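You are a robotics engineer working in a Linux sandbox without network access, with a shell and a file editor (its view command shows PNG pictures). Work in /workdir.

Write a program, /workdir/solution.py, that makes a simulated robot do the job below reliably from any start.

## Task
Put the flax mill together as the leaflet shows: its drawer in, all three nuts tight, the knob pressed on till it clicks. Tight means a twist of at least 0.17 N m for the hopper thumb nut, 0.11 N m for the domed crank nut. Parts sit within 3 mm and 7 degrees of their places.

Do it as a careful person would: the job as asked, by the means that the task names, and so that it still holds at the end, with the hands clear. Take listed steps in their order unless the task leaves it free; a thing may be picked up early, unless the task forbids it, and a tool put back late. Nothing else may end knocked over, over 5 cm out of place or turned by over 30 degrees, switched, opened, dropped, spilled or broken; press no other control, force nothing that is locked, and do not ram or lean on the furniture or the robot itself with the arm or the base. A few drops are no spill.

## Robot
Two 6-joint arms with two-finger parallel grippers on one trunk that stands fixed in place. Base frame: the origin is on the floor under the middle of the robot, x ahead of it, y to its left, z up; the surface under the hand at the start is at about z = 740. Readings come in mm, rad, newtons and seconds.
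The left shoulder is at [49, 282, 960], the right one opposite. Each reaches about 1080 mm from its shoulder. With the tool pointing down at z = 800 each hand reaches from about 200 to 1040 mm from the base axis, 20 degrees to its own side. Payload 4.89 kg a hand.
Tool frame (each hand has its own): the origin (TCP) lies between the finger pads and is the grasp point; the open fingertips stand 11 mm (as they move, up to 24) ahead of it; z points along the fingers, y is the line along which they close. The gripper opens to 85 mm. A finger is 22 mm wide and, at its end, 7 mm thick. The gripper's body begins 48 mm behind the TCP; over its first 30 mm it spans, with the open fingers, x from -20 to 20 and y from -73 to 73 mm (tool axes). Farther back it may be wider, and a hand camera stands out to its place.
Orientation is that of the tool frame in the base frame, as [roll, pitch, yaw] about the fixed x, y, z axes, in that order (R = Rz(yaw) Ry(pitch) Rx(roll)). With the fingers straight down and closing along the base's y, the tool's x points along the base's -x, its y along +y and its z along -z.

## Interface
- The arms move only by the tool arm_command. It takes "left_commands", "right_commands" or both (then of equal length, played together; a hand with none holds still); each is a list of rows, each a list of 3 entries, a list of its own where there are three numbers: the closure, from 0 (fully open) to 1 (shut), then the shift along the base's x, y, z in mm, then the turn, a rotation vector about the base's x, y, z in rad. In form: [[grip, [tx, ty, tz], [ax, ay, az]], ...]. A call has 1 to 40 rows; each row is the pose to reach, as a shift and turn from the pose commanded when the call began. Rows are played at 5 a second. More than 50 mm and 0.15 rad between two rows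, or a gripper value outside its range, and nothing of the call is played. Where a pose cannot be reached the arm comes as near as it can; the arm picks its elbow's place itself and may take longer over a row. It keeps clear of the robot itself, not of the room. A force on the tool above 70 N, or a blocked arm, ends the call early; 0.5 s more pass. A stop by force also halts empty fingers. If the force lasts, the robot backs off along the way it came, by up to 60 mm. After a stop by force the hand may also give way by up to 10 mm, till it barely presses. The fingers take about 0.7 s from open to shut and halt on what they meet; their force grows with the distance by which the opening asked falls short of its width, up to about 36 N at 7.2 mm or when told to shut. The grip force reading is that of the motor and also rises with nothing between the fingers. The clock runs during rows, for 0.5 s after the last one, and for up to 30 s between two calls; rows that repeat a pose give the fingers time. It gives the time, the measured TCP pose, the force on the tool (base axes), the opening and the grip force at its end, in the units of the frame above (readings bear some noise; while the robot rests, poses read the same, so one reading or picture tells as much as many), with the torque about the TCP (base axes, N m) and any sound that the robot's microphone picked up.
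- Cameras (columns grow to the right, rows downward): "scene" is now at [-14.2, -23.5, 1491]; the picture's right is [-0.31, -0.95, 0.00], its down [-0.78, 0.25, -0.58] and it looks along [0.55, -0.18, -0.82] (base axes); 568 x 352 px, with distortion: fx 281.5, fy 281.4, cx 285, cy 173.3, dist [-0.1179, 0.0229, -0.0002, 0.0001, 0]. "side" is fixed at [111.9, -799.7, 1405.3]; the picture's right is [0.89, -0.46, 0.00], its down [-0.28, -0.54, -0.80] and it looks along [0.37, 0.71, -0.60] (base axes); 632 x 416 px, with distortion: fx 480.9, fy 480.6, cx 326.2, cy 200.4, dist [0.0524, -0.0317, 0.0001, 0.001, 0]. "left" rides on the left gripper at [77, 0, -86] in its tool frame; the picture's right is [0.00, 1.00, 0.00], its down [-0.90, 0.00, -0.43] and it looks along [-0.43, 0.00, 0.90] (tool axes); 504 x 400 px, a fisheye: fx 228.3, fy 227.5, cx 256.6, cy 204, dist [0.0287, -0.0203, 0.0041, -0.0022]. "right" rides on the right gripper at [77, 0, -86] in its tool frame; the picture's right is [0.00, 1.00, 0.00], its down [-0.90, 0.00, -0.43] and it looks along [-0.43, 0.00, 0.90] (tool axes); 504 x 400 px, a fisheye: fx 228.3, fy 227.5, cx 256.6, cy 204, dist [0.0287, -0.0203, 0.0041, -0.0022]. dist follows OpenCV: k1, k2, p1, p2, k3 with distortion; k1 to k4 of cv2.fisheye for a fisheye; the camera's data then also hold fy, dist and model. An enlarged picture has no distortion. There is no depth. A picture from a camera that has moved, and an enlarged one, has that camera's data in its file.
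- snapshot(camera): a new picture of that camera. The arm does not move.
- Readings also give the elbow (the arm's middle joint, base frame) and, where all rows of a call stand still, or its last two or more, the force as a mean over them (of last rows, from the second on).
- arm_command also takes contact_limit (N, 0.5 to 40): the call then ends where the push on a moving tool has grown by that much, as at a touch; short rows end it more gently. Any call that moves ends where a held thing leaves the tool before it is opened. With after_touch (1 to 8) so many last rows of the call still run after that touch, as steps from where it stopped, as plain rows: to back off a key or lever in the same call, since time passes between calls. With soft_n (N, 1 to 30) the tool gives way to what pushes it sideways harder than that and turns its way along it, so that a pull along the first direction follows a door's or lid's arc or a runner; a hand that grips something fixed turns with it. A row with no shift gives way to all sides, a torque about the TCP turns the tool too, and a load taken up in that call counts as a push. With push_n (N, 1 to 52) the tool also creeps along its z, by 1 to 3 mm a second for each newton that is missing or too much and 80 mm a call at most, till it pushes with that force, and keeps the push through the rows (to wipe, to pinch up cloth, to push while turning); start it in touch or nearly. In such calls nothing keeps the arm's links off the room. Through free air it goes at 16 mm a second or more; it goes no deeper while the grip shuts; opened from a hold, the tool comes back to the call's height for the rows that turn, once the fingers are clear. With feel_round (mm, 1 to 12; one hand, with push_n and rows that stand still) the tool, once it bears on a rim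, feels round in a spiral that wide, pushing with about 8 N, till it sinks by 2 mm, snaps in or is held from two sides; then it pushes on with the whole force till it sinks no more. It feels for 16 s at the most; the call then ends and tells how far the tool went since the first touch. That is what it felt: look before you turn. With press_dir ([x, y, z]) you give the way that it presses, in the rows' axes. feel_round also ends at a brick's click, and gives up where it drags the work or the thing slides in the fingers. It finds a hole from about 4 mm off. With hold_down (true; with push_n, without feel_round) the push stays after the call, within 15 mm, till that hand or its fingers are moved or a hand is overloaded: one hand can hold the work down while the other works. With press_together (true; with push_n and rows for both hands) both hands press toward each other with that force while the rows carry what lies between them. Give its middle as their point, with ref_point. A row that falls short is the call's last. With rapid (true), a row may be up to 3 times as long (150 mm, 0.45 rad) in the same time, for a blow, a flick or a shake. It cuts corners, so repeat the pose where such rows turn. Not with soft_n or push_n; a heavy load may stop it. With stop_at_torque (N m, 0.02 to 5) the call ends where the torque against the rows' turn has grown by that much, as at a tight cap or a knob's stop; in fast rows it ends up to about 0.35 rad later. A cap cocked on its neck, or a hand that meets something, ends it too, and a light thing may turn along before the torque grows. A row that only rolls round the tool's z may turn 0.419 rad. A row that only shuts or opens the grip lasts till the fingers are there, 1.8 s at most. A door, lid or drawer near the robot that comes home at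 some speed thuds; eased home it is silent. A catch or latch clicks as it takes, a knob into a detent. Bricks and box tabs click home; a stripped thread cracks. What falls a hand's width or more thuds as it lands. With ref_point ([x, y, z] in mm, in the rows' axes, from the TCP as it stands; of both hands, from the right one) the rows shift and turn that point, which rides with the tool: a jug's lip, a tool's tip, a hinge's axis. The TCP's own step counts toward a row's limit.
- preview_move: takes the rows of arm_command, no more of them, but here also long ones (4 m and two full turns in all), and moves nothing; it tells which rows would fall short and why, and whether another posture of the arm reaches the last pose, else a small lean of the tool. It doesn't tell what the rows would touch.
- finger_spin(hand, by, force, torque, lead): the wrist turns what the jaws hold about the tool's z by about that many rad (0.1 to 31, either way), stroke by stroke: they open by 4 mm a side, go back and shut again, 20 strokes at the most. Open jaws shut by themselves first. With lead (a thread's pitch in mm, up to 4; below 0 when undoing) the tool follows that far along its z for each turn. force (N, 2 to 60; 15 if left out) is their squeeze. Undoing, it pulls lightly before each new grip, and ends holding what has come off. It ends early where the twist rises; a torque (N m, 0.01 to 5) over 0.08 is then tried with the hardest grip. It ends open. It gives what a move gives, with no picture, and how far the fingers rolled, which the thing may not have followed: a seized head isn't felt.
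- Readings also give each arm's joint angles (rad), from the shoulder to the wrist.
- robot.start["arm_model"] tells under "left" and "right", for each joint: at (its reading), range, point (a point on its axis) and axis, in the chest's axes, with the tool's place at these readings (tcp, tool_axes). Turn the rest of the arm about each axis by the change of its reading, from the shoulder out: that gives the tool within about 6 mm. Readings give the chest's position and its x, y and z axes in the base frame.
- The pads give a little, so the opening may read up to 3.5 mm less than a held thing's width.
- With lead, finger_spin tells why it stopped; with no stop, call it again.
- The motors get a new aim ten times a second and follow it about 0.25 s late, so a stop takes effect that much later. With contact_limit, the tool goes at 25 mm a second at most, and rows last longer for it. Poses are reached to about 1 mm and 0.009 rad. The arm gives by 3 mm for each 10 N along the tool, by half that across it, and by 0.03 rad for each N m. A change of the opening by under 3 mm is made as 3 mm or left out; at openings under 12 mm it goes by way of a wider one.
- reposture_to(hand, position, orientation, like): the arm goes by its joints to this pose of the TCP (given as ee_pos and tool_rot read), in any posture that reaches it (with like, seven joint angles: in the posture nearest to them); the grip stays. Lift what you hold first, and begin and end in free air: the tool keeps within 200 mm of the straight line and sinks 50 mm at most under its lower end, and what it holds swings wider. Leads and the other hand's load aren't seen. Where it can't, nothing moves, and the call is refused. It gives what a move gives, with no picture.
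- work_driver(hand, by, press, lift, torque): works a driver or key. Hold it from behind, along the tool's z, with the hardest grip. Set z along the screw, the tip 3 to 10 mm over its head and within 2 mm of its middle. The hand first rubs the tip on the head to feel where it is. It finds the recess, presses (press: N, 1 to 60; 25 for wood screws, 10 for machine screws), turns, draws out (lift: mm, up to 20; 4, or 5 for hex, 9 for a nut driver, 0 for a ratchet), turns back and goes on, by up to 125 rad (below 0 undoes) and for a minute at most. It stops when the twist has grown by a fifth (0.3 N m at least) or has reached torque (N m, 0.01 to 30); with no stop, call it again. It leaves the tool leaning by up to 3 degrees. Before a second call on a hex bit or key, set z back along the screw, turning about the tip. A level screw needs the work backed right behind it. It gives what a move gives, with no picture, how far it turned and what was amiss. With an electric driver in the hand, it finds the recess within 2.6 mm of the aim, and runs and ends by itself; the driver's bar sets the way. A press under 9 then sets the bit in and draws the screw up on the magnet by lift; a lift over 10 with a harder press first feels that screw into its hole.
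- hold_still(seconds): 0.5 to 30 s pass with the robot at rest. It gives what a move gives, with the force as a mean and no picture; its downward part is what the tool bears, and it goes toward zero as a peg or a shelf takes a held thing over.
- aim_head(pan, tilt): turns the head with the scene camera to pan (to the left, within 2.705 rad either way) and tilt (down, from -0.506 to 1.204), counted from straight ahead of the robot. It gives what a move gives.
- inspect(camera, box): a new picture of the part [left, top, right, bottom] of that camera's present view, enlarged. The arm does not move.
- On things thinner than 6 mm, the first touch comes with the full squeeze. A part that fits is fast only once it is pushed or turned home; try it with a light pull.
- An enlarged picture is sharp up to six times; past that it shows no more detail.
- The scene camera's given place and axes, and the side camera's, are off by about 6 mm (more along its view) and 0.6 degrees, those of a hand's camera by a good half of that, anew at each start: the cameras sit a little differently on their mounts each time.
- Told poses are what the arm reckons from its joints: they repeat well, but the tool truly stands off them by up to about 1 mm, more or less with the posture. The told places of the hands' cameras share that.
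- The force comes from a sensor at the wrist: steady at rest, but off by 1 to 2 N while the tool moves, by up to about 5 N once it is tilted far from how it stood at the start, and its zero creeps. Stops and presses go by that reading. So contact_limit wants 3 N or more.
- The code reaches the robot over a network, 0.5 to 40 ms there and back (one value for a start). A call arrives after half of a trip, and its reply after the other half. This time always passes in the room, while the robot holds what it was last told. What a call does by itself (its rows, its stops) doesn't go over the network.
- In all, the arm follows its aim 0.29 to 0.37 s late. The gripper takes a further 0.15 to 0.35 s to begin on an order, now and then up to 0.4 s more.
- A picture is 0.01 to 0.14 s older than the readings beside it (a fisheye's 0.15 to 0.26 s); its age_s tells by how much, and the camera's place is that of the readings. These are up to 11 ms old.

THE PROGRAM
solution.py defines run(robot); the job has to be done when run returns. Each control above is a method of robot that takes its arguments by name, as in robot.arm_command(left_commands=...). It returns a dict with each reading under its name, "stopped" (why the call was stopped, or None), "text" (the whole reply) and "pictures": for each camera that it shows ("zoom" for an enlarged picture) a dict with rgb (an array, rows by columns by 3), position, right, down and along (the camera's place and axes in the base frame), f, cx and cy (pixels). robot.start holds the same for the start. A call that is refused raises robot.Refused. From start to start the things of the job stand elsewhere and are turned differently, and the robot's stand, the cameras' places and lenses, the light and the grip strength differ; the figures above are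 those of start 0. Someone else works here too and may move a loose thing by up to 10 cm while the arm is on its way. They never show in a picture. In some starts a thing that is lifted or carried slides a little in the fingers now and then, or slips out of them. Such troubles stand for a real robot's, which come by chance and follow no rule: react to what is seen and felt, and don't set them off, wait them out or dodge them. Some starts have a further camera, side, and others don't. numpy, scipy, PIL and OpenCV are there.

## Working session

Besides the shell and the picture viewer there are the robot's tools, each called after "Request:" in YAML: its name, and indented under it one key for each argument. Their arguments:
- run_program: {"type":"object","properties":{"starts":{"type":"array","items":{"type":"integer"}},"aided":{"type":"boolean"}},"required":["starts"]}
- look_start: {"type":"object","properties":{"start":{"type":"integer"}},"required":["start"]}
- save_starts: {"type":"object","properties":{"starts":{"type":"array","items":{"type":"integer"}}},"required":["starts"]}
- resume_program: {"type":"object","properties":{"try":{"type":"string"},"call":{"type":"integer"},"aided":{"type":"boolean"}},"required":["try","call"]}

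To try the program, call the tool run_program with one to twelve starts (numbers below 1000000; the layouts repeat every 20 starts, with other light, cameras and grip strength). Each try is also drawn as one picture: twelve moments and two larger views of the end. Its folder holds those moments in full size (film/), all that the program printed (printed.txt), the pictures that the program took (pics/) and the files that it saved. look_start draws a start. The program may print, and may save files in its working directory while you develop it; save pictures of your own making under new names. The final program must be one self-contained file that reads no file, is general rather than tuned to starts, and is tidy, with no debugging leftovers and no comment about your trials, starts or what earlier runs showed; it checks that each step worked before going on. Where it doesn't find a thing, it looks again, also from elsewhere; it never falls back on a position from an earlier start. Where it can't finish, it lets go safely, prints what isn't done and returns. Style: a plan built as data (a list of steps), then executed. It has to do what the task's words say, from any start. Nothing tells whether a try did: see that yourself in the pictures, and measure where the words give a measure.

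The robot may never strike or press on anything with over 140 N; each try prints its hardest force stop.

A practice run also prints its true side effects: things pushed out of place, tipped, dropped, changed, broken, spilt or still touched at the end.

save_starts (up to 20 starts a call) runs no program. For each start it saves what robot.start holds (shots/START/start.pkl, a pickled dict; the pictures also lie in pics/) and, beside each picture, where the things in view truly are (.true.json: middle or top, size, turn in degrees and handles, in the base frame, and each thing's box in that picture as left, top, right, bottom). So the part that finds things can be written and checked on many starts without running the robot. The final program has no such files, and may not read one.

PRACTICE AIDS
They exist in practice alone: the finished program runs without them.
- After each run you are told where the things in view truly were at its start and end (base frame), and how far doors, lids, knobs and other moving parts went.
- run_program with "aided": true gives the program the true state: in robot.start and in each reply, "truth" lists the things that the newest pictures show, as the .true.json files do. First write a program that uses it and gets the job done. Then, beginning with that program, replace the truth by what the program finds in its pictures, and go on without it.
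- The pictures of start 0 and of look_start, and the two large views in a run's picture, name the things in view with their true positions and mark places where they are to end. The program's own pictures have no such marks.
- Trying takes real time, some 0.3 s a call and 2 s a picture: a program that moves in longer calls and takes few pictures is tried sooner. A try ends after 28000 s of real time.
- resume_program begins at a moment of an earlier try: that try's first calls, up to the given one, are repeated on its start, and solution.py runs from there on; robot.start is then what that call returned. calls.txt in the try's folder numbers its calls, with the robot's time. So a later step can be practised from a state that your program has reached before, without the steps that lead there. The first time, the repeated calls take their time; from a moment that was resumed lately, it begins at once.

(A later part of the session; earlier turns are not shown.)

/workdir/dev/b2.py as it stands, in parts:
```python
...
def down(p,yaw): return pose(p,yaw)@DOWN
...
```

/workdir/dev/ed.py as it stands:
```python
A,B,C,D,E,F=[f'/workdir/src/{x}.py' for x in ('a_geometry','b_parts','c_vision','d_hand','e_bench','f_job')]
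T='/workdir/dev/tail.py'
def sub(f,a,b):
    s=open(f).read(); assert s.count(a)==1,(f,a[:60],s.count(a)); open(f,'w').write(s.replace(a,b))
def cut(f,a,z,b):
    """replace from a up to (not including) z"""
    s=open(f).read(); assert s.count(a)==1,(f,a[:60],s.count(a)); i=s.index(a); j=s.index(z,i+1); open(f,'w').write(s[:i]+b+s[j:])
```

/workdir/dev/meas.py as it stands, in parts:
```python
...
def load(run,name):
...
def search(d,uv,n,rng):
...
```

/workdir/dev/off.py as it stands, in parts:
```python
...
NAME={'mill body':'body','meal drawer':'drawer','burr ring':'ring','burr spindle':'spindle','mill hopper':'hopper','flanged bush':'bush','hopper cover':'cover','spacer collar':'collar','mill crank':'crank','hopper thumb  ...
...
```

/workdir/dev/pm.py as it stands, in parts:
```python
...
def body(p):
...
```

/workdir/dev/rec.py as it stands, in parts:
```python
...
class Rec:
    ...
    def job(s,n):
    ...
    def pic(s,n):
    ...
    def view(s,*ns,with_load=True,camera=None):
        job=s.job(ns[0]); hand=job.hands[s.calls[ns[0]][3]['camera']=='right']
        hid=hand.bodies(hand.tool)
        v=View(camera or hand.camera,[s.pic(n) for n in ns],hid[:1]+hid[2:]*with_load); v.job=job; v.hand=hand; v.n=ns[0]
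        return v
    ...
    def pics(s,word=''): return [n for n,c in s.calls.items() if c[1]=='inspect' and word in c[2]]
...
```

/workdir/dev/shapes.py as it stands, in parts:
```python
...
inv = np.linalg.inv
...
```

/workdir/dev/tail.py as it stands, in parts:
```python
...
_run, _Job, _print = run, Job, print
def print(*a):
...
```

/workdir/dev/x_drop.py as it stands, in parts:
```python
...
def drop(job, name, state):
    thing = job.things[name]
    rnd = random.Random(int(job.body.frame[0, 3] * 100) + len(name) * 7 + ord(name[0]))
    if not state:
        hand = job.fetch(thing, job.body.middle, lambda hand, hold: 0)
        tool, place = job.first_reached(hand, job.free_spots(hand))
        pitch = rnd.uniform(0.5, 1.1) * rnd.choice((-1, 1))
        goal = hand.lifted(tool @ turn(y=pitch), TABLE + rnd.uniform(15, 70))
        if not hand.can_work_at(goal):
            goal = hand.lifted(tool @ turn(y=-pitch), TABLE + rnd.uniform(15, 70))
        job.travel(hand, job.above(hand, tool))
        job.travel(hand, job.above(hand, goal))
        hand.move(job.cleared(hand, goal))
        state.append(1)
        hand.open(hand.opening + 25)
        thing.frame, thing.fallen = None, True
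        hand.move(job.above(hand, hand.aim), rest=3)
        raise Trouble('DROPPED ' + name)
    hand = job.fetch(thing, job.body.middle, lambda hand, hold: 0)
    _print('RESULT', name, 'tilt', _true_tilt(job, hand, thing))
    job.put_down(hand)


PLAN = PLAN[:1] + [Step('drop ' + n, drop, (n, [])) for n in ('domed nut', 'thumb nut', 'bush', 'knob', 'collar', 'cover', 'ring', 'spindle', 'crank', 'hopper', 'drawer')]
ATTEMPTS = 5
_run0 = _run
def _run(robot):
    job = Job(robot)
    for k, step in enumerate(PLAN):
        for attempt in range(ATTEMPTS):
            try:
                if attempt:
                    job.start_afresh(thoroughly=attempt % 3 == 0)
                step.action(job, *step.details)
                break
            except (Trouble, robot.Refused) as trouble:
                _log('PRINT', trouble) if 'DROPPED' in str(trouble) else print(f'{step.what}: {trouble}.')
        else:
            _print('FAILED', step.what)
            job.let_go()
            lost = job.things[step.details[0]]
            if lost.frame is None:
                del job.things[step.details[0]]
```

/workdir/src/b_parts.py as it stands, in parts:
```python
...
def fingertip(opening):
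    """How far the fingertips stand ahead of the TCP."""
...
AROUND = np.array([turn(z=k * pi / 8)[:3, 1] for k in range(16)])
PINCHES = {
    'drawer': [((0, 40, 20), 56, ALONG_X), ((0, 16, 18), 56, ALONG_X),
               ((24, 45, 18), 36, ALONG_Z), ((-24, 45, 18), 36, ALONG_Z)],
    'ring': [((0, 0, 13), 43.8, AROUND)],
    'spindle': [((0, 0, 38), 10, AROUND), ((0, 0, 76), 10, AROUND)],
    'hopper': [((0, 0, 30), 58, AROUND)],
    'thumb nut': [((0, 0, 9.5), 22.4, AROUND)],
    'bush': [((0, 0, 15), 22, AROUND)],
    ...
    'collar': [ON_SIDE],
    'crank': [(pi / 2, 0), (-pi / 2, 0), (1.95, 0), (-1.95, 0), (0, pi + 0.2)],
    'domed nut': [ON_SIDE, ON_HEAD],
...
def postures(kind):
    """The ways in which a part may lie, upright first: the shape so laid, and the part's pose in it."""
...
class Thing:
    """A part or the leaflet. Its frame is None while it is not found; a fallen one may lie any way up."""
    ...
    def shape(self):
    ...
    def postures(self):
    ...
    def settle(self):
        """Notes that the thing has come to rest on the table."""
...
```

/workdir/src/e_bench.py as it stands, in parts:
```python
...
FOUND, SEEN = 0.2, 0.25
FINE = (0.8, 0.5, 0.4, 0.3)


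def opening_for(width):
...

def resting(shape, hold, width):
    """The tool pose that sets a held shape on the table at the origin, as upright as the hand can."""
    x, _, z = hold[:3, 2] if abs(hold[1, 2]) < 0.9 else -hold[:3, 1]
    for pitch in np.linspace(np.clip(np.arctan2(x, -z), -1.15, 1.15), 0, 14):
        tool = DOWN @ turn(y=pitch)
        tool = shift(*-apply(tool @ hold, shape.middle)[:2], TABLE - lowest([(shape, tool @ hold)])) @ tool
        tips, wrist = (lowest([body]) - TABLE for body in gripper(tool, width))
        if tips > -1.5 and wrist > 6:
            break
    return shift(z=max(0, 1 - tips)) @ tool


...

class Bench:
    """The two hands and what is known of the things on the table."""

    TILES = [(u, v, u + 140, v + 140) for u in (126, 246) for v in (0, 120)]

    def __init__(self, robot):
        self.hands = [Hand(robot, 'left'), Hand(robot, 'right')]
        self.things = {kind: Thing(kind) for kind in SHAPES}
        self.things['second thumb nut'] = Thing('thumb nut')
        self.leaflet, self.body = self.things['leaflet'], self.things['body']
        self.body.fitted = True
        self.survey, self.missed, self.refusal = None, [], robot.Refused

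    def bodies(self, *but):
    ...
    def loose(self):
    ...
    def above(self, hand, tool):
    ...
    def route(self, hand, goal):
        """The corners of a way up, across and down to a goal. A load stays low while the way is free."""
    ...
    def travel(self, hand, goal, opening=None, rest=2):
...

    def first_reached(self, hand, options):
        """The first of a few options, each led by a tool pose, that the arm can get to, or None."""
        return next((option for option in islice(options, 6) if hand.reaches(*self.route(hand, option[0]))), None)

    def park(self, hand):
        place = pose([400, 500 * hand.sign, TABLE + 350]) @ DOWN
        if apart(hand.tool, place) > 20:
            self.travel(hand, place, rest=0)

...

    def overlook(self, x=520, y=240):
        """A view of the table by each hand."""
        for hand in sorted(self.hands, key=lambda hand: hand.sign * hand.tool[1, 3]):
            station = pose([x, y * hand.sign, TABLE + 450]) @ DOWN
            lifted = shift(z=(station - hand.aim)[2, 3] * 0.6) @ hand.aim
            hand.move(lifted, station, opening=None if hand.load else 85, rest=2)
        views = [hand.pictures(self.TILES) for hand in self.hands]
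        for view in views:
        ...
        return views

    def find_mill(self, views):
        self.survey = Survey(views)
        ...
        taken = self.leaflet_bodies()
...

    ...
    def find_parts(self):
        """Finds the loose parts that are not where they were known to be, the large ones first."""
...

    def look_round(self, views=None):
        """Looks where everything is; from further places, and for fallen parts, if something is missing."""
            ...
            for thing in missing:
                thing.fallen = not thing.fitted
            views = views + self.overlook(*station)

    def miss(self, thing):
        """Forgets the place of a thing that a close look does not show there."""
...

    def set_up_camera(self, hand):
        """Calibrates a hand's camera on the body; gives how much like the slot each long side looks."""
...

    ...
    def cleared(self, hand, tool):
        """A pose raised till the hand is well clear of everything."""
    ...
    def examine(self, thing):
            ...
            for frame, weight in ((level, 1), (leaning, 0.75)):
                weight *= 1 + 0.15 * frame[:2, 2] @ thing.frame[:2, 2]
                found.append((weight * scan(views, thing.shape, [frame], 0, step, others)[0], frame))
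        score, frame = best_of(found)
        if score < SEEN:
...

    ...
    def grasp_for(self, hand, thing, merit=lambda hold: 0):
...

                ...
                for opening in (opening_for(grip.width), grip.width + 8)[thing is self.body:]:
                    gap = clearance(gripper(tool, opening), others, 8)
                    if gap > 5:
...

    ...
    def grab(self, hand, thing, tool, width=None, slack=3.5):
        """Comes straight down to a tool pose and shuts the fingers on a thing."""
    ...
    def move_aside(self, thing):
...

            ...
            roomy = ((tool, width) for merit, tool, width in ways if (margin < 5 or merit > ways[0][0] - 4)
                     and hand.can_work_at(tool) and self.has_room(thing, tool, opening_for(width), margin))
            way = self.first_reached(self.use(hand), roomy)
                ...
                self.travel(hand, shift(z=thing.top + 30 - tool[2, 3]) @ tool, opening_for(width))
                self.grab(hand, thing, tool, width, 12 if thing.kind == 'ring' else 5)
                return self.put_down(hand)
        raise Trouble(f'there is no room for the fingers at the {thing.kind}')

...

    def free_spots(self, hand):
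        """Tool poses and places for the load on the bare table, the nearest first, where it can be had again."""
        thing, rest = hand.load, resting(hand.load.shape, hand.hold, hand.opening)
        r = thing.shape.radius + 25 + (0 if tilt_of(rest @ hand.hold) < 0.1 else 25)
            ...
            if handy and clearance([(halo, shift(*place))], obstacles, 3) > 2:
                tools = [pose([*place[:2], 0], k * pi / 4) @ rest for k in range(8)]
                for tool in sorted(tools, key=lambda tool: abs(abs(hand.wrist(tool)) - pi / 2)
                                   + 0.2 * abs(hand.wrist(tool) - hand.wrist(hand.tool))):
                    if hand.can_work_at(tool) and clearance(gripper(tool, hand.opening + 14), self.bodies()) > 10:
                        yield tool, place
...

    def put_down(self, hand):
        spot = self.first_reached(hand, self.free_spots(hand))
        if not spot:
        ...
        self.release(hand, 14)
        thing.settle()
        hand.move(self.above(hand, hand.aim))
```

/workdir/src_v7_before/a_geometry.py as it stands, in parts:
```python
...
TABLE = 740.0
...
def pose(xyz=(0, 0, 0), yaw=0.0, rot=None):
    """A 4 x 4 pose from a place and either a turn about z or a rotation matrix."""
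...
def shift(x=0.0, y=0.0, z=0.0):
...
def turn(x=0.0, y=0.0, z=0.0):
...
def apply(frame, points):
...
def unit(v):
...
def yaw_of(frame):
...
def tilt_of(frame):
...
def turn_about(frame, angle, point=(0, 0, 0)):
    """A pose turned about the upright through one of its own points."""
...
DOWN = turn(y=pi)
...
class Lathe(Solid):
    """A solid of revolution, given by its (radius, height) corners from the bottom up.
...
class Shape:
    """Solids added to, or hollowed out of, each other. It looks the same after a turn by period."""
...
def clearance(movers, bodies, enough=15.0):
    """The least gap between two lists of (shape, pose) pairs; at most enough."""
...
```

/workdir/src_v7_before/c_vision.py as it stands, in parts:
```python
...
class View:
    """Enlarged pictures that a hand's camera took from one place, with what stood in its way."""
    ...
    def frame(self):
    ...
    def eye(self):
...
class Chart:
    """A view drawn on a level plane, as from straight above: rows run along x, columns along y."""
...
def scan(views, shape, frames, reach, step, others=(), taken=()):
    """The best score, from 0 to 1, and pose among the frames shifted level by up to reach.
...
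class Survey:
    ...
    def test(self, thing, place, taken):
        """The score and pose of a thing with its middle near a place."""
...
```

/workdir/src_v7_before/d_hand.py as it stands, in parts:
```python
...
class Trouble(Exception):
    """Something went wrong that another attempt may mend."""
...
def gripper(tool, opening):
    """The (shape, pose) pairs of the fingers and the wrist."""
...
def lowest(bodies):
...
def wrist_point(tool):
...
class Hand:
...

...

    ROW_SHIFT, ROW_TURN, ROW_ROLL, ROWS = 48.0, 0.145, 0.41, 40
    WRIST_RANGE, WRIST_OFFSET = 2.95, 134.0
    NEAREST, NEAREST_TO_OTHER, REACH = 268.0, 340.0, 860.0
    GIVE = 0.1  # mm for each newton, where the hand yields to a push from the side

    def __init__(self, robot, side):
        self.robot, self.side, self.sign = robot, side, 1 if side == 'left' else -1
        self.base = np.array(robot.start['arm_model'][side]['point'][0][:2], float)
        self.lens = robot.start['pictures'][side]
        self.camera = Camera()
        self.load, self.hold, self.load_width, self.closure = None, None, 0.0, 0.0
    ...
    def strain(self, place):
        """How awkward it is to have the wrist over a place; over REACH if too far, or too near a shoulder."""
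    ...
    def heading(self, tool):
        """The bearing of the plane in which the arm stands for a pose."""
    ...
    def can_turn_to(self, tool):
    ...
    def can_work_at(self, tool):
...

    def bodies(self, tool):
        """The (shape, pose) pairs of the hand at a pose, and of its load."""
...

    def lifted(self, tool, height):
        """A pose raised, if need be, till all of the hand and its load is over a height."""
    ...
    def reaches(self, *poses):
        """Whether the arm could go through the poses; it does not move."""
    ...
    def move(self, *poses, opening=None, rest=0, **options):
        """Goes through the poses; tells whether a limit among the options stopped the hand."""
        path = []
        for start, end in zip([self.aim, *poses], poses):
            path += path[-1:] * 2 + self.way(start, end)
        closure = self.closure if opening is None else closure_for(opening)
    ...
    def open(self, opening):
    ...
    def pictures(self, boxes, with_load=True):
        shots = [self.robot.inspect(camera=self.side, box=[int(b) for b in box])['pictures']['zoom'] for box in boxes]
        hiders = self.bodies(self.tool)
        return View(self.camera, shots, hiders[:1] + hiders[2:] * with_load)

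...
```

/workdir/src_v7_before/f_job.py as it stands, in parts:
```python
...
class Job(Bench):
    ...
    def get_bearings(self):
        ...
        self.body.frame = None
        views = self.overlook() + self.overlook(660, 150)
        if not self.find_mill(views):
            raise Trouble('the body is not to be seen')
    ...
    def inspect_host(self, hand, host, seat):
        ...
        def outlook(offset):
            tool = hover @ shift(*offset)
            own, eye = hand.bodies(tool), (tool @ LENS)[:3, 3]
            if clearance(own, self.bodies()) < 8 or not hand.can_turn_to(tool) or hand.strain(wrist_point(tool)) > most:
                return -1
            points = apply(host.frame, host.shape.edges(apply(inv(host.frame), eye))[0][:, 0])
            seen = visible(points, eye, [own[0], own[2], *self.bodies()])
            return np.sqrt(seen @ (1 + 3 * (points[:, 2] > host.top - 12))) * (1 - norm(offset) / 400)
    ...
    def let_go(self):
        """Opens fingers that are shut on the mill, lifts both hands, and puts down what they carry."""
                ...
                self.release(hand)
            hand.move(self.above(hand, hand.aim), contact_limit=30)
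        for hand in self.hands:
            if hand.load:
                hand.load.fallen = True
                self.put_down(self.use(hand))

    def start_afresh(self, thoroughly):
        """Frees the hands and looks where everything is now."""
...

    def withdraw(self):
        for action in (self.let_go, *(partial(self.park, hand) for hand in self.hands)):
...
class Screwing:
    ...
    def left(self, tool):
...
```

View /workdir/pics/g7.png

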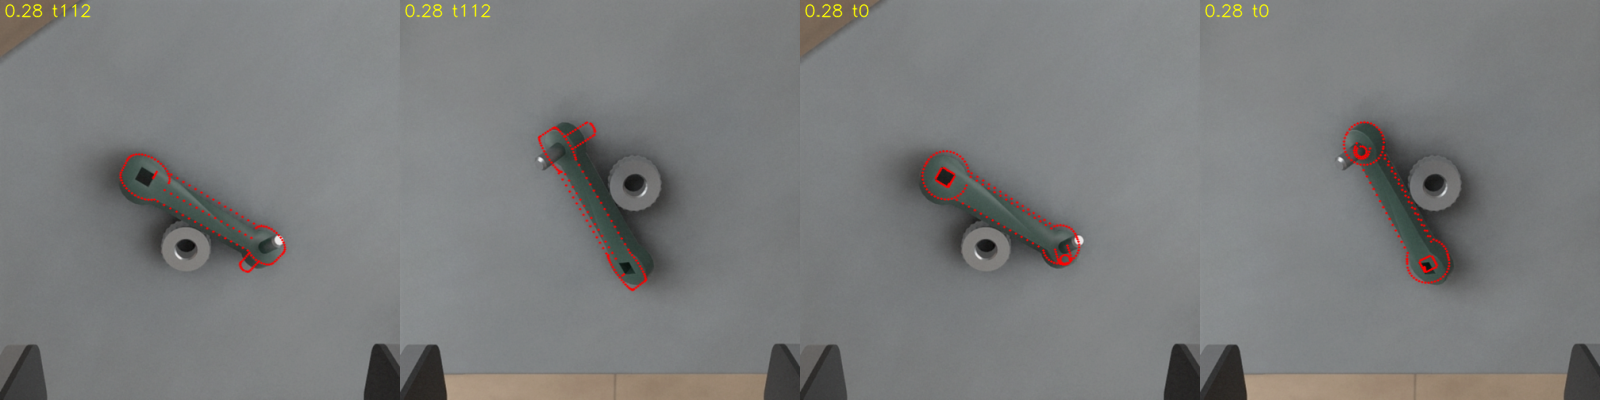

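View /workdir/pics/s3.png

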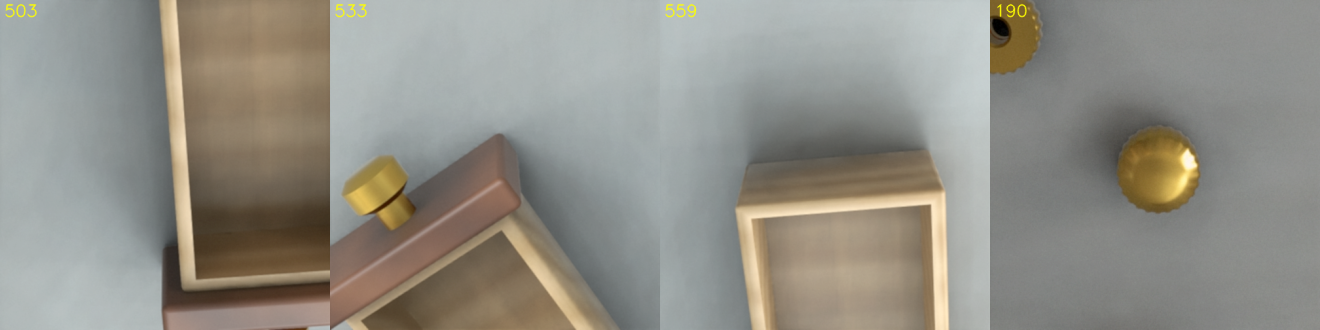

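```bash
cd /workdir/dev && python3 - <<'E'
from ed import *
sub(B,"    'crank': [(pi / 2, 0), (-pi / 2, 0), (1.95, 0), (-1.95, 0), (0, pi + 0.2)],","    'crank': [*[(roll, 0) for roll in (0.7, -0.7, pi / 2, -pi / 2, 1.95, -1.95)], (0, pi + 0.2)],")
sub(E,"""                weight *= 1 + 0.15 * frame[:2, 2] @ thing.frame[:2, 2]
                found.append((weight * scan(views, thing.shape, [frame], 0, step, others)[0], frame))
""","""                scores = [scan([view], thing.shape, [frame], 0, step, others)[0] for view in views]
                found.append((weight * (1 + 0.15 * frame[:2, 2] @ thing.frame[:2, 2]) * np.sqrt(np.prod(scores)), frame))
""")
cut(E,"def resting(","class Bench:",'''def is_off_table(tool, width, margin):
    tips, wrist = (lowest([body]) - TABLE for body in gripper(tool, width))
    return tips > margin and wrist > 6


def resting(shape, hold, width):
    """The tool pose that has a held shape on or just over the table at the origin, as upright as the hand can."""
    x, _, z = hold[:3, 2] if abs(hold[1, 2]) < 0.9 else -hold[:3, 1]
    for pitch in np.linspace(np.clip(np.arctan2(x, -z), -STEEPEST, STEEPEST), 0, 14):
        tool = DOWN @ turn(y=pitch)
        tool = shift(*-apply(tool @ hold, shape.middle)[:2], TABLE - lowest([(shape, tool @ hold)])) @ tool
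        if is_off_table(tool, width, -5):
            break
    return shift(z=max(0, TABLE + 1 - lowest(gripper(tool, width)))) @ tool


def pinches(thing):
    """The ways to close the fingers on a thing as it lies: merit, tool pose and the width there."""
    pitches = STEEPEST * np.r_[0, np.outer([0.3, 0.55, 0.72, 0.87, 1], [1, -1]).ravel()]
    for point, width, lines in PINCHES[thing.kind]:
        lines = lines @ thing.frame[:3, :3].T
        level = lines[abs(lines[:, 2]) < min(abs(lines[:, 2]).min() + 0.1, 0.7)]
        for (x, y, z), pitch, depth, aside in product(level, pitches, (6, 3), (0, -4, 4, -7, 7)):
            tool = pose(apply(thing.frame, point), np.arctan2(-x, y)) @ turn(x=np.arcsin(z)) @ DOWN @ turn(y=pitch)
            tool = tool @ shift(aside, 0, depth - fingertip(width))
            if is_off_table(tool, width, 1.2):
                hold = inv(tool) @ thing.frame
                rest = resting(thing.shape, hold, width)
                left_over = tilt_of(rest @ hold) + 0.02 * (lowest([(thing.shape, rest @ hold)]) - TABLE)
                leaning = tilt_of(tool @ DOWN) ** 2 + tilt_of(rest @ DOWN) ** 2
                yield 0.2 * depth - 0.15 * abs(aside) - 2 * leaning - 12 * left_over, tool, width


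''')
sub(E,"FINE = (0.8, 0.5, 0.4, 0.3)\n","FINE = (0.8, 0.5, 0.4, 0.3)\nSTEEPEST = 0.9  # how far a hand may lean to turn a fallen part over\n")
E
cat > k1.py <<'E'
"""best pinch for each posture"""
from off import *
for kind in PINCHES:
    out=[]
    for sh,laid in postures(kind):
        t=Thing(kind,shift(500,0,TABLE)@laid); t0=time.time()
        ways=sorted(pinches(t),key=lambda w:-w[0])
        ok=[w for w in ways[:60] if clearance(gripper(w[1],w[2]+3),[(t.shape,t.frame)],1)>0 and clearance(gripper(w[1],opening_for(w[2])),[(t.shape,t.frame)],1)>=1]
        if not ok: out.append('%d:NONE(%d)'%(np.degrees(tilt_of(laid)),len(ways))); continue
        m,tool,w=ok[0]; hold=inv(tool)@t.frame; rest=resting(t.shape,hold,w)
        out.append('%d->%d (p%d+%d w%d drop%.0f%s %.0fs)'%(np.degrees(tilt_of(laid)),np.degrees(tilt_of(rest@hold)),np.degrees(tilt_of(tool@DOWN)),np.degrees(tilt_of(rest@DOWN)),w,lowest([(t.shape,rest@hold)])-TABLE,'' if ok[0] is ways[0] else ' *',time.time()-t0))
    print(kind,'; '.join(out))
E
python3 k1.py
```

```text
drawer 0->0 (p0+0 w56 drop0 0s); 89->90 (p0+51 w36 drop-0 0s); 89->90 (p0+51 w36 drop-0 0s); 89->0 (p51+38 w56 drop-0 * 0s); 175->80 (p51+51 w56 drop0 * 0s)
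ring 0->0 (p0+0 w43 drop0 * 0s); 89:NONE(206); 180->76 (p51+51 w43 drop0 0s)
spindle 0->0 (p0+0 w10 drop0 * 1s); 96->0 (p44+51 w10 drop-0 0s)
hopper 0->0 (p0+0 w58 drop0 0s); 89->0 (p44+45 w58 drop-0 0s); 180->76 (p51+51 w58 drop-0 * 0s)
thumb nut 0->0 (p0+0 w22 drop0 0s); 45->0 (p15+29 w22 drop2 0s); 89->0 (p44+45 w22 drop1 0s); 180->128 (p0+51 w22 drop0 0s)
bush 0->0 (p0+0 w22 drop0 0s); 69->0 (p28+40 w22 drop0 0s); 89->0 (p44+45 w22 drop0 0s); 180->84 (p51+43 w22 drop4 0s)
cover 0->0 (p0+0 w58 drop0 0s); 89->0 (p44+45 w58 drop4 0s)
collar 0->0 (p0+0 w26 drop0 0s); 89->0 (p51+38 w26 drop5 0s)
crank 0->0 (p0+0 w6 drop0 0s); 40->0 (p15+24 w6 drop0 0s); 40->0 (p15+24 w6 drop0 0s); 89->0 (p44+45 w6 drop0 * 0s); 89->0 (p44+45 w6 drop0 * 0s); 111->60 (p0+51 w6 drop0 * 0s); 111->60 (p0+51 w6 drop0 * 0s); 168->65 (p51+51 w13 drop0 * 0s)
domed nut 0->0 (p0+0 w23 drop0 0s); 89->0 (p51+38 w23 drop2 0s); 180->84 (p51+43 w23 drop2 0s)
knob 0->0 (p0+0 w27 drop0 0s); 76->0 (p37+39 w27 drop0 0s); 89->0 (p44+45 w27 drop-0 0s); 135->36 (p51+47 w27 drop0 0s); 180->83 (p44+51 w27 drop-0 0s)
```

```bash
cd /workdir/dev && python3 - <<'E'
from ed import *
sub(B,"'thumb nut': [((0, 0, 9.5), 22.4, AROUND)],","'thumb nut': [((0, 0, 7.5), 22.4, AROUND)],")
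sub(B,"'ring': [((0, 0, 13), 43.8, AROUND)],","'ring': [((0, 0, 12), 43.8, AROUND), ((0, 0, 18), 43.8, AROUND)],")
sub(B,"LENS = ","""FOREARM = Shape(Lathe('', [(55, -55), (55, 190)], turn(x=pi / 2)),
                Lathe('', [(55, 0), (55, 200)], turn(y=-pi / 2)))
LENS = """)
sub(D,"    WRIST_RANGE, WRIST_OFFSET = 2.95, 134.0\n","    WRIST_RANGE, WRIST_OFFSET, WRIST_LINK, LOWER_ARM, UPPER_ARM = 2.95, 134.0, 100.0, 391.0, 423.0\n")
sub(D,"""        self.base = np.array(robot.start['arm_model'][side]['point'][0][:2], float)
""","""        self.base = np.array(robot.start['arm_model'][side]['point'][0][:2], float)
        self.shoulder = np.r_[self.base, robot.start['chest position'][2]]
""")
cut(D,"    def bodies(self, tool):","    def lifted(self",'''    def limbs(self, tool, opening):
        """The (shape, pose) pairs of the fingers, the wrist and the forearm for a tool pose."""
        plane = turn(z=self.heading(tool))
        link = self.WRIST_LINK * unit(np.cross(plane[:3, 1], tool[:3, 2]))
        joint = wrist_point(tool) + link + self.sign * self.WRIST_OFFSET * plane[:3, 1]
        ray, a, b = self.shoulder - joint, self.LOWER_ARM, self.UPPER_ARM
        bend = np.arccos(min((ray @ ray + a * a - b * b) / (2 * norm(ray) * a), 1))
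        forearm = shift(*joint) @ plane @ turn(y=np.arcsin(unit(ray)[2]) + bend) @ turn(x=pi * (self.sign < 0))
        return gripper(tool, opening) + [(FOREARM, forearm)]

    def carrying(self, tool):
        return [(self.load.shape, tool @ self.hold)] if self.load else []

    def bodies(self, tool):
        return self.limbs(tool, self.opening) + self.carrying(tool)

    def hiders(self, tool, with_load=True):
        """What of the hand and its load stands in its camera's view."""
        return gripper(tool, self.opening)[:1] + self.carrying(tool) * with_load

''')
sub(D,"""        hiders = self.bodies(self.tool)
        return View(self.camera, shots, hiders[:1] + hiders[2:] * with_load)""","""        return View(self.camera, shots, self.hiders(self.tool, with_load))""")
sub(D,"""stopped the hand.\"\"\"
        path = []""","""stopped the hand.\"\"\"
        if not self.reaches(*poses):
            raise Trouble(f'the way is out of the {self.side} arm\\'s reach')
        path = []""")
sub(F,"""            own, eye = hand.bodies(tool), (tool @ LENS)[:3, 3]
            if clearance(own, self.bodies()) < 8 or not hand.can_turn_to(tool) or hand.strain(wrist_point(tool)) > most:
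                return -1
""","""            eye, gap = (tool @ LENS)[:3, 3], clearance(hand.bodies(tool), self.bodies())
            if gap < 8 or not hand.can_turn_to(tool) or hand.strain(wrist_point(tool)) > most:
                return -1
""")
sub(F,"[own[0], own[2], *self.bodies()]","hand.hiders(tool) + self.bodies()")
# resting / pinches
cut(E,"def resting(","def pinches(",'''def upward(hold):
    """What of a held part is to point up next: its z, or its -y if the fingers close along its z."""
    return np.array([0, 0, 1]) if abs(hold[1, 2]) < 0.9 else np.array([0, -1, 0])


def resting(shape, hold, width):
    """The tool pose that has a held shape on or just over the table at the origin, as upright as the hand can."""
    x, _, z = hold[:3, :3] @ upward(hold)
    for pitch in np.linspace(np.clip(np.arctan2(x, -z), -STEEPEST, STEEPEST), 0, 14):
        tool = DOWN @ turn(y=pitch)
        tool = shift(*-apply(tool @ hold, shape.middle)[:2], TABLE - lowest([(shape, tool @ hold)])) @ tool
        if is_off_table(tool, width, -5):
            break
    return shift(z=max(0, TABLE + 1 - lowest(gripper(tool, width)))) @ tool


''')
sub(E,"""                left_over = tilt_of(rest @ hold) + 0.02 * (lowest([(thing.shape, rest @ hold)]) - TABLE)
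                leaning = tilt_of(tool @ DOWN) ** 2 + tilt_of(rest @ DOWN) ** 2
                yield 0.2 * depth - 0.15 * abs(aside) - 2 * leaning - 12 * left_over, tool, width
""","""                left = rest @ hold
                askew = tilt_of(left) + np.arccos(np.clip(left[2, :3] @ upward(hold), -1, 1))
                drop = lowest([(thing.shape, left)]) - TABLE
                leaning = tilt_of(tool @ DOWN) ** 2 + tilt_of(rest @ DOWN) ** 2
                yield 0.2 * depth - 0.15 * abs(aside) - 0.25 * drop - 2 * leaning - 7 * askew, tool, width
""")
cut(E,"    def first_reached(self","    def park(self",'''    def upright_over(self, hand, tool):
        """The pose high over a tool pose's wrist in which the fingers point straight down."""
        return self.cleared(hand, self.above(hand, pose([*wrist_point(tool)[:2], tool[2, 3]], yaw_of(tool)) @ DOWN))

    def come_up(self, hand):
        self.travel(hand, self.upright_over(hand, hand.aim), rest=0)

    def first_reached(self, hand, options):
        """The first of a few options, each led by a tool pose, that the arm can get to and away from, or None."""
        for option in islice(options, 12):
            way_out = [shift(z=55) @ tool for tool in (self.above(hand, option[0]), self.upright_over(hand, option[0]))]
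            if hand.reaches(*self.route(hand, option[0]), *way_out):
                return option
        return None

''')
cut(E,"    def miss(self, thing):","    def set_up_camera",'''    def miss(self, thing, what=None):
        """The trouble with a thing that is not as it was thought to be; a loose one has to be found anew."""
        if not thing.fitted:
            self.missed.append((thing.kind, thing.middle))
            thing.frame, thing.fallen = None, True
        return Trouble(what or f'the {thing.kind} is not where it was')

''')
sub(E,"gap = clearance(gripper(tool, opening), others, 8)","gap = clearance(hand.limbs(tool, opening), others, 8)")
sub(E,"""            thing.fallen = not thing.fitted
            raise Trouble(f'the fingers met something on the way down to the {thing.kind}')""","""            raise self.miss(thing, f'the fingers met something on the way down to the {thing.kind}')""")
sub(E,"""            thing.fallen = not thing.fitted
            raise Trouble(f'the fingers did not close on the {thing.kind}')""","""            raise self.miss(thing, f'the fingers did not close on the {thing.kind}')""")
sub(E,"self.has_room(thing, tool, opening_for(width), margin))","self.has_room(hand, thing, tool, width, margin))")
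sub(E,"self.grab(hand, thing, tool, width, 12 if thing.kind == 'ring' else 5)","self.grab(hand, thing, tool, width, 5)")
cut(E,"        raise Trouble(f'there is no room for the fingers at the {thing.kind}')","    def free_spots",'''        raise self.miss(thing, f'there is no room for the fingers at the {thing.kind}')

    def has_room(self, hand, thing, tool, width, margin):
        """Whether fingers can come down round a thing, and close on it at nothing but the width meant."""
        return (all(clearance(gripper(tool, w), [(thing.shape, thing.frame)], 1) > 0.5
                    for w in (width + 3, opening_for(width)))
                and clearance(hand.limbs(tool, opening_for(width)), self.bodies(thing), margin) >= margin)

''')
sub(E,"clearance(gripper(tool, hand.opening + 14), self.bodies()) > 10:","clearance(hand.limbs(tool, hand.opening + 14), self.bodies()) > 10:")
sub(E,"""        thing.settle()
        hand.move(self.above(hand, hand.aim))""","""        thing.settle()
        self.come_up(hand)""")
sub(F,"""            hand.move(self.above(hand, hand.aim), contact_limit=30)
        for hand in self.hands:
            if hand.load:""","""            hand.move(self.above(hand, hand.aim), contact_limit=30)
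            self.come_up(hand)
        for hand in self.hands:
            if hand.load:""")
sub('/workdir/dev/rec.py',"""        hid=hand.bodies(hand.tool)
        v=View(camera or hand.camera,[s.pic(n) for n in ns],hid[:1]+hid[2:]*with_load)""","""        v=View(camera or hand.camera,[s.pic(n) for n in ns],hand.hiders(hand.tool,with_load))""")
E
sed -i 's/ways\[:60\]/ways[:200]/; s/,1)>0 and/,1)>0.5 and/' k1.py; python3 k1.py; cat s1.py | head -30; python3 lg.py 029_start13 499 501 | cut -c1-120
```

```text
drawer 0->0 (p0+0 w56 drop0 0s); 89->90 (p44+45 w36 drop0 0s); 89->90 (p44+45 w36 drop0 0s); 89->0 (p51+38 w56 drop-0 * 0s); 175->80 (p51+51 w56 drop0 * 0s)
ring 0->0 (p0+0 w43 drop0 * 1s); 89->0 (p44+45 w43 drop0 * 0s); 180->76 (p51+51 w43 drop0 0s)
spindle 0->0 (p0+0 w10 drop0 * 1s); 96->0 (p51+44 w10 drop0 * 0s)
hopper 0->0 (p0+0 w58 drop0 0s); 89->0 (p44+45 w58 drop-0 0s); 180->76 (p51+51 w58 drop-0 * 0s)
thumb nut 0->0 (p0+0 w22 drop0 0s); 45->0 (p28+16 w22 drop0 0s); 89->0 (p44+45 w22 drop3 0s); 180->84 (p51+43 w22 drop4 0s)
bush 0->0 (p0+0 w22 drop0 0s); 69->0 (p28+40 w22 drop0 0s); 89->0 (p44+45 w22 drop0 0s); 180->84 (p51+43 w22 drop4 0s)
cover 0->0 (p0+0 w58 drop0 0s); 89->0 (p44+45 w58 drop4 0s)
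collar 0->0 (p0+0 w26 drop0 0s); 89->0 (p51+38 w26 drop5 0s)
crank 0->0 (p0+0 w6 drop0 0s); 40->0 (p15+24 w6 drop0 0s); 40->0 (p15+24 w6 drop0 0s); 89->0 (p44+45 w6 drop0 * 0s); 89->0 (p44+45 w6 drop0 * 0s); 111->60 (p0+51 w6 drop0 * 0s); 111->60 (p0+51 w6 drop0 * 0s); 168->72 (p44+51 w13 drop0 * 0s)
domed nut 0->0 (p0+0 w23 drop0 0s); 89->0 (p51+38 w23 drop2 0s); 180->84 (p51+43 w23 drop2 0s)
knob 0->0 (p0+0 w27 drop0 0s); 76->0 (p37+39 w27 drop0 0s); 89->0 (p44+45 w27 drop-0 0s); 135->32 (p51+51 w27 drop0 0s); 180->83 (p44+51 w27 drop-0 0s)
from rec import *
def survey_views(r, first=0):
    ns=[n for n in r.pics('overlook') if n>first][:16]
    job=r.job(r.pics('sight')[0] if first==0 else ns[0])
    views=[]
    for k in range(0,16,4):
        cam=job.hands[r.calls[ns[k]][3]['camera']=='right'].camera
        views.append(r.view(*ns[k:k+4],camera=cam))
    return job,views
if __name__=='__main__':
    r=Rec('027_start21')
    job,views=survey_views(r)
    S=Survey(views)
    taken=[(t.shape,t.frame) for t in job.things.values() if t.kind not in BRASS]
    print(np.array(S.spots(SHAPES['bush'],taken,12)))
    print([(k,F[:2,3]) for k,F in truth(21) if k in BRASS])
    ims=[]
    for v in views:
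        ch=Chart(v,[560,-200],[780,60],TABLE,0.7)
        col,_=v.colours(ch.places,0.7)
        im=np.clip(np.exp(col)-12,0,255).astype(np.uint8)[...,::-1].copy()
        m=ch.covered_by(taken+v.hiders); im[m]=im[m]*0.7
        ims.append(im)
    sheet(ims,'/workdir/pics/s1.png',2)
#499 t748 _run>start_afresh>look_round>overlook PIC r
#500 t748 _run>start_afresh>look_round>overlook PIC r
   = find_mill True MB 231
   = look_round
        leaflet [717.7 168.9 740.] y-6.3 t0.0 ERR [4.7 0.9 0.] y-0.3 tt0
        body [566.4 18. 740.] y-169.0 t0.0 ERR [0.4 -0. 0.] y0.0 tt0
        drawer [618.7 518.2 740.] y124.1 t0.0 ERR [1.5 0.8 0.] y-0.9 tt0
        hopper [552.5 274.2 740.] y73.3 t0.0 ERR [1.5 0.2 0.] y-0.7 tt0
        cover [407.4 -48.6 740.] y-0.0 t0.0 ERR [1.4 0.4 0.] y0.0 tt0
        crank [687.4 -192.3 740.] y83.8 t0.0 ERR [1.7 -1.3 0.] y0.8 tt0
        ring [422.2 149. 740.] y-0.0 t0.0 ERR [2.2 -1. 0.] y-86.0 tt0
        spindle [448.4 260.7 740.] y-0.0 t0.0 ERR [1.4 0.7 0.] y-24.0 tt0
        knob [540.1 -359.9 740.] y-90.1 t0.0 ERR [0.1 0.1 0.] y0.0 tt0
        collar [607.2 481.1 753.2] y-56.3 t90.0 ERR [-226.8 -83.9 16.2] y0.0 tt90
        bush [379.8 100.2 740.] y44.8 t0.0 ERR [-1.2 0.2 0.] y0.0 tt0
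        domed nut [439.2 -221.3 740.] y-0.0 t0.0 ERR [-0.8 -1.3 0.] y0.0 tt0
        thumb nut [399.6 -263.9 740.] y-0.0 t0.0 ERR [-0.4 -0.9 0.] y0.0 tt0
STEP 5 drop collar
#501 t759 cpu8 _run>drop>move_aside>examine>park>travel R10 [400. -499.5 1089.4] y-0 o84.6 F[0.3 0. 0.8]
```

```bash
cd /workdir/dev && cat > g9.py <<'E'
"""survey after a drop: rank of the true spot"""
from rec import *
import re
from multiprocessing import Pool
def drops(runs):
    for d in sorted(glob.glob('/workdir/runs/0*')):
        if os.path.basename(d)[:3] not in runs: continue
        n=0
        for l in open(d+'/log.txt'):
            if l.startswith('#'): n=int(l.split()[0][1:])
            m=re.search(r'PRINT DROPPED (.*)|PRINT.*the (.*?) has left the fingers',l)
            if m: yield os.path.basename(d),n,m.group(1) or m.group(2)
def load(run,first):
    r=Rec(run); ns=[n for n in r.pics('overlook') if n>first][:16]; job=r.job(ns[0])
    views=[r.view(*ns[k:k+4],camera=job.hands[r.calls[ns[k]][3]['camera']=='right'].camera) for k in range(0,16,4)]
    return r,ns,job,views
def one(c):
    run,first,kind=c; r,ns,job,views=load(run,first)
    t=next(t for t in job.loose() if t.kind==kind and t.frame is None)
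    job.find_mill(views); job.missed=[]
    tr=[x for n in ns for x in (r.calls[n][4].get('truth') or []) if NAME.get(x['name'])==kind]
    if not tr: return '%s:%d %s no truth'%(run[:3]+run[9:],first,kind)
    twin=[o for o in job.things.values() if o.kind==kind and o is not t and o.frame is not None]
    tr=max(tr,key=lambda x:min([norm(x['centre']-o.middle) for o in twin]+[99]))
    log=[]; test=job.survey.test
    def spy(th,place,taken):
        s,F=test(th,place,taken)
        if th is t: log.append((s,norm(apply(F,th.shape.middle)-tr['centre']),np.degrees(tilt_of(F))))
        return s,F
    job.survey.test=spy; t0=time.time()
    job.find_parts()
    good=max([x[0] for x in log if x[1]<25]+[0]); bad=max([x[0] for x in log if x[1]>=25]+[0])
    return '%s:%d %s t%d true %.2f false %.2f %s %ds'%(run[:3]+run[9:],first,kind,tr['tilt'],good,bad,'' if good>max(bad,FOUND) else 'MISSED %s'%tr['centre'],time.time()-t0)
if __name__=='__main__':
    cs=[c for c in drops(sys.argv[1].split(',')) if len(sys.argv)<3 or c[2] in sys.argv[2:]]
    with Pool(2) as p: R=p.map(one,cs,1)
    print(' | '.join(R))
E
time python3 g9.py 029 collar spindle ring bush "thumb nut" knob
```

```text
02911:215 thumb nut t0 true 0.56 false 0.00  2s | 02911:273 bush t70 true 0.35 false 0.00  2s | 02911:398 knob t0 true 0.58 false 0.00  2s | 02911:456 collar t158 true 0.51 false 0.37  5s | 02911:657 ring t0 true 0.36 false 0.27  45s | 02911:715 spindle t96 true 0.42 false 0.24  25s | 02912:139 thumb nut t180 true 0.47 false 0.00  2s | 02912:456 bush t70 true 0.30 false 0.00  2s | 02912:595 knob t180 true 0.54 false 0.00  2s | 02912:721 collar t180 true 0.62 false 0.46  6s | 02912:838 ring no truth | 02912:930 spindle no truth | 02913:111 thumb nut t45 true 0.42 false 0.00  1s | 02913:237 bush t180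 true 0.29 false 0.36 MISSED [369.0, 97.0, 750.0] 3s | 02913:407 knob t76 true 0.43 false 0.00  2s | 02913:478 collar t90 true 0.02 false 0.35 MISSED [834.0, 565.0, 754.0] 5s | 02913:665 ring t180 true 0.45 false 0.33  37s | 02913:735 spindle t95 true 0.39 false 0.27  23s | 0293:152 thumb nut t180 true 0.50 false 0.00  2s | 0293:686 bush t70 true 0.36 false 0.39 MISSED [510.0, -286.0, 750.0] 3s | 0293:811 knob t136 true 0.48 false 0.00  2s | 0293:894 collar t180 true 0.50 false 0.36  6s | 0293:1008 ring t180 true 0.42 false 0.27  42s | 0293:1080 spindle t96 true 0.34 false 0.25  28s
real	2m49.519s
user	5m29.895s
sys	0m0.438s
```

```bash
cd /workdir/dev && python3 - <<'E'
from ed import *
cut(E,"    def overlook(self, x=520, y=240):","    def find_mill(self",'''    def overlook(self, stations):
        """Views of the table by each hand from each station, the right hand's being mirrored."""
        views = []
        for x, y in stations:
            for hand in sorted(self.hands, key=lambda hand: hand.sign * hand.tool[1, 3]):
                station = pose([x, y * hand.sign, TABLE + 450]) @ DOWN
                lifted = shift(z=(station - hand.aim)[2, 3] * 0.6) @ hand.aim
                hand.move(lifted, station, opening=85, rest=2)
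            views += [hand.pictures(self.TILES) for hand in self.hands]
        for view in views:
            chart = Chart(view, view.eye[:2] - [120, 220], view.eye[:2] + [220, 220], TABLE, 4)
            view.camera.cast = view.camera.cast + np.median(chart.hues[chart.known], 0)
        return views

''')
cut(E,"    def look_round(self, views=None):","    def miss(self",'''    def look_round(self, views):
        """Finds where everything is; if something is missing, looks from further out, and for fallen parts."""
        def missing(views):
            return self.find_parts() if self.find_mill(views) else [self.body]

        lost = missing(views)
        for thing in lost:
            thing.fallen = not thing.fitted
        if lost:
            missing(views[:2 * len(self.INNER)] + self.overlook(self.OUTER))

''')
sub(E,"for v in (0, 120)]\n","for v in (0, 120)]\n    INNER, OUTER = [(520, 240), (660, 150)], [(720, 430), (420, 430)]\n")
sub(F,"views = self.overlook() + self.overlook(660, 150)\n        if not","views = self.overlook(self.INNER)\n        if not")
cut(F,"    def start_afresh(self, thoroughly):","    def withdraw",'''    def start_afresh(self, attempt):
        """Frees the hands and looks where everything is now, the more thoroughly the later the attempt."""
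        self.let_go()
        if attempt % 3 == 0:
            for thing in self.loose():
                thing.frame = None
        if self.body.frame is not None:
            self.look_round(self.overlook(self.INNER + self.OUTER * (attempt > 1)))

''')
sub(F,"job.start_afresh(thoroughly=attempt % 3 == 0)","job.start_afresh(attempt)")
sub('/workdir/dev/x_drop.py',"job.start_afresh(thoroughly=attempt % 3 == 0)","job.start_afresh(attempt)")
E
cat > x_prev.py <<'E'


def _run(robot):
    job = Job(robot)
    hand = job.hands[0]
    job.park(job.hands[1])
    hand.move(pose([500, 250, 1000]) @ DOWN, opening=30)
    t0 = time.time(); n = 0
    for s in (0.9, -0.9):
        _print('pitch', s, 'lean of the wrist: out, out-left, left, in-left, in, in-right, right, out-right (from the base)')
        for y in (500, 300, 100, -100):
            line = ''
            for x in (280, 360, 440, 520, 600, 680, 760):
                for k in range(8):
                    b = np.arctan2(y - 420, x - 60) + k * pi / 4
                    tool = pose([x, y, 765], b + pi * (s > 0)) @ DOWN @ turn(y=s)
                    assert (wrist_point(tool) - tool[:3, 3])[:2] @ [np.cos(b), np.sin(b)] > 100 or not n or True
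                    if (wrist_point(tool) - tool[:3, 3])[:2] @ [np.cos(b), np.sin(b)] < 0:
                        tool = turn_about(tool, pi)
                    if not hand.can_turn_to(tool):
                        line += 'w'
                    elif not hand.can_work_at(tool):
                        line += 's'
                    else:
                        high = shift(z=240) @ tool
                        up = pose([*wrist_point(tool)[:2], 1005], yaw_of(tool)) @ DOWN
                        n += 1
                        line += '.' if hand.reaches(high, tool, high, up) else 'X'
                line += ' '
            _print('%4d' % y, line)
    _print((time.time() - t0) / n)
E
python3 build.py extra=x_prev.py
```

```text
(no output)
```

Request:
run_program:
  starts: [3]
  aided: true

```text
start 3: the program ran to its end; ended at 15 s after 339 calls; force stops 0; side effects: none; picture: runs/030_start3/film.png
truly, at the start (base frame, mm): mill body middle [584.0, -66.0, 789.0], turned -98.0 degrees; burr ring middle [377.0, -25.0, 751.0], turned -154.0 degrees; burr spindle middle [679.0, -52.0, 792.0], turned 14.0 degrees; mill hopper middle [616.0, 140.0, 766.0], turned -110.0 degrees; flanged bush middle [504.0, -216.0, 751.0], turned 20.0 degrees; hopper cover middle [388.0, -147.0, 744.0], turned -82.0 degrees; spacer collar middle [513.0, -338.0, 745.0], turned 176.0 degrees; mill crank middle [381.0, -348.0, 752.0], turned 85.0 degrees; meal drawer middle [460.0, 212.0, 761.0], turned -176.0 degrees; hopper thumb nut middle [679.0, -178.0, 747.0], turned 75.0 degrees; hopper thumb nut middle [623.0, -258.0, 747.0], turned 70.0 degrees; domed crank nut middle [545.0, -233.0, 749.0], turned 1.0 degrees; crank knob middle [596.0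, -311.0, 756.0], turned 165.0 degrees; leaflet middle [850.0, -72.0, 873.0], turned -87.0 degrees
truly, at the end (base frame, mm): mill body middle [584.0, -66.0, 789.0], turned -98.0 degrees; burr ring middle [377.0, -25.0, 751.0], turned -154.0 degrees; burr spindle middle [679.0, -52.0, 792.0], turned 14.0 degrees; mill hopper middle [616.0, 140.0, 766.0], turned -110.0 degrees; flanged bush middle [504.0, -216.0, 751.0], turned 20.0 degrees; hopper cover middle [388.0, -147.0, 744.0], turned -82.0 degrees; spacer collar middle [513.0, -338.0, 745.0], turned 176.0 degrees; mill crank middle [381.0, -348.0, 752.0], turned 85.0 degrees; meal drawer middle [460.0, 212.0, 761.0], turned -176.0 degrees; hopper thumb nut middle [679.0, -178.0, 747.0], turned 75.0 degrees; hopper thumb nut middle [623.0, -258.0, 747.0], turned 70.0 degrees; domed crank nut middle [545.0, -233.0, 749.0], turned 1.0 degrees; crank knob middle [596.0, -311.0, 756.0], turned 165.0 degrees
pitch 0.9 lean of the wrist: out, out-left, left, in-left, in, in-right, right, out-right (from the base)
 500 ...sss.. ...sss.. ....s... ....X... ........ ........ s...w... 
 300 ...sss.. ...sss.. ....s... ........ ........ ........ sX..w... 
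 100 ....sX.. ....sX.. .....X.. ........ ........ s...w... ss..w..s 
-100 s...XXss .....Xss ....w.s. s...w... ss..w..s ss..w..s sss.w.ss 
pitch -0.9 lean of the wrist: out, out-left, left, in-left, in, in-right, right, out-right (from the base)
 500 .w.sss.. ww.sss.. ww..s... w...X... w....... w....... w....... 
 300 .w.sss.. ww.sss.. ww..s... w....... w....... w....... wX...... 
 100 ww..sXX. w...sX.. w....X.. w....... w....... w....... ws.....s 
-100 w...XXss w....Xss w.....s. w....... ws.....s ws.....s wss...ss 
0.16835578021718495
last step None calls 339 clock 3.3 MB 106
```

```bash
cd /workdir/dev && python3 - <<'E'
from ed import *
cut(E,"                tools = [pose([*place[:2], 0], k * pi / 4) @ rest for k in range(8)]","    def put_down",'''                tools = sorted((pose([*place[:2], 0], k * pi / 4) @ rest for k in range(8)), key=awkwardness)
                yield from islice(filter(is_free, tools), 3)

''')
sub(E,'''        """Tool poses and places for the load on the bare table, the nearest first, where it can be had again."""
''','''        """Tool poses that have the load on the bare table where it can be had again, the nearest first."""
        def awkwardness(tool):
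            return abs(abs(hand.wrist(tool)) - pi / 2) + 0.2 * abs(hand.wrist(tool) - hand.wrist(hand.tool))

        def is_free(tool):
            return hand.can_work_at(tool) and clearance(hand.limbs(tool, hand.opening + 14), self.bodies()) > 10

''')
sub(E,'''        spot = self.first_reached(hand, self.free_spots(hand))''','''        spot = self.first_reached(hand, zip(self.free_spots(hand)))''')
sub('/workdir/dev/x_drop.py',"tool, place = job.first_reached(hand, job.free_spots(hand))","tool, = job.first_reached(hand, zip(job.free_spots(hand)))")
sub('/workdir/dev/x_drop.py',"pitch = rnd.uniform(0.5, 1.1)","pitch = rnd.uniform(0.5, 0.95)")
sub('/workdir/dev/x_drop.py',"if not hand.can_work_at(goal):","if not (hand.can_work_at(goal) and job.first_reached(hand, [(goal,)])):")
sub('/workdir/dev/x_drop.py',"ATTEMPTS = 5","ATTEMPTS = 6")
E
grep -n "first_reached" ../src/*.py; python3 build.py extra=x_drop.py
```

```text
../src/e_bench.py:150:    def first_reached(self, hand, options):
../src/e_bench.py:407:        return self.first_reached(hand, (option[1:] for option in options if np.isfinite(option[0])))
../src/e_bench.py:465:            way = self.first_reached(self.use(hand), roomy)
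../src/e_bench.py:501:        spot = self.first_reached(hand, zip(self.free_spots(hand)))
```

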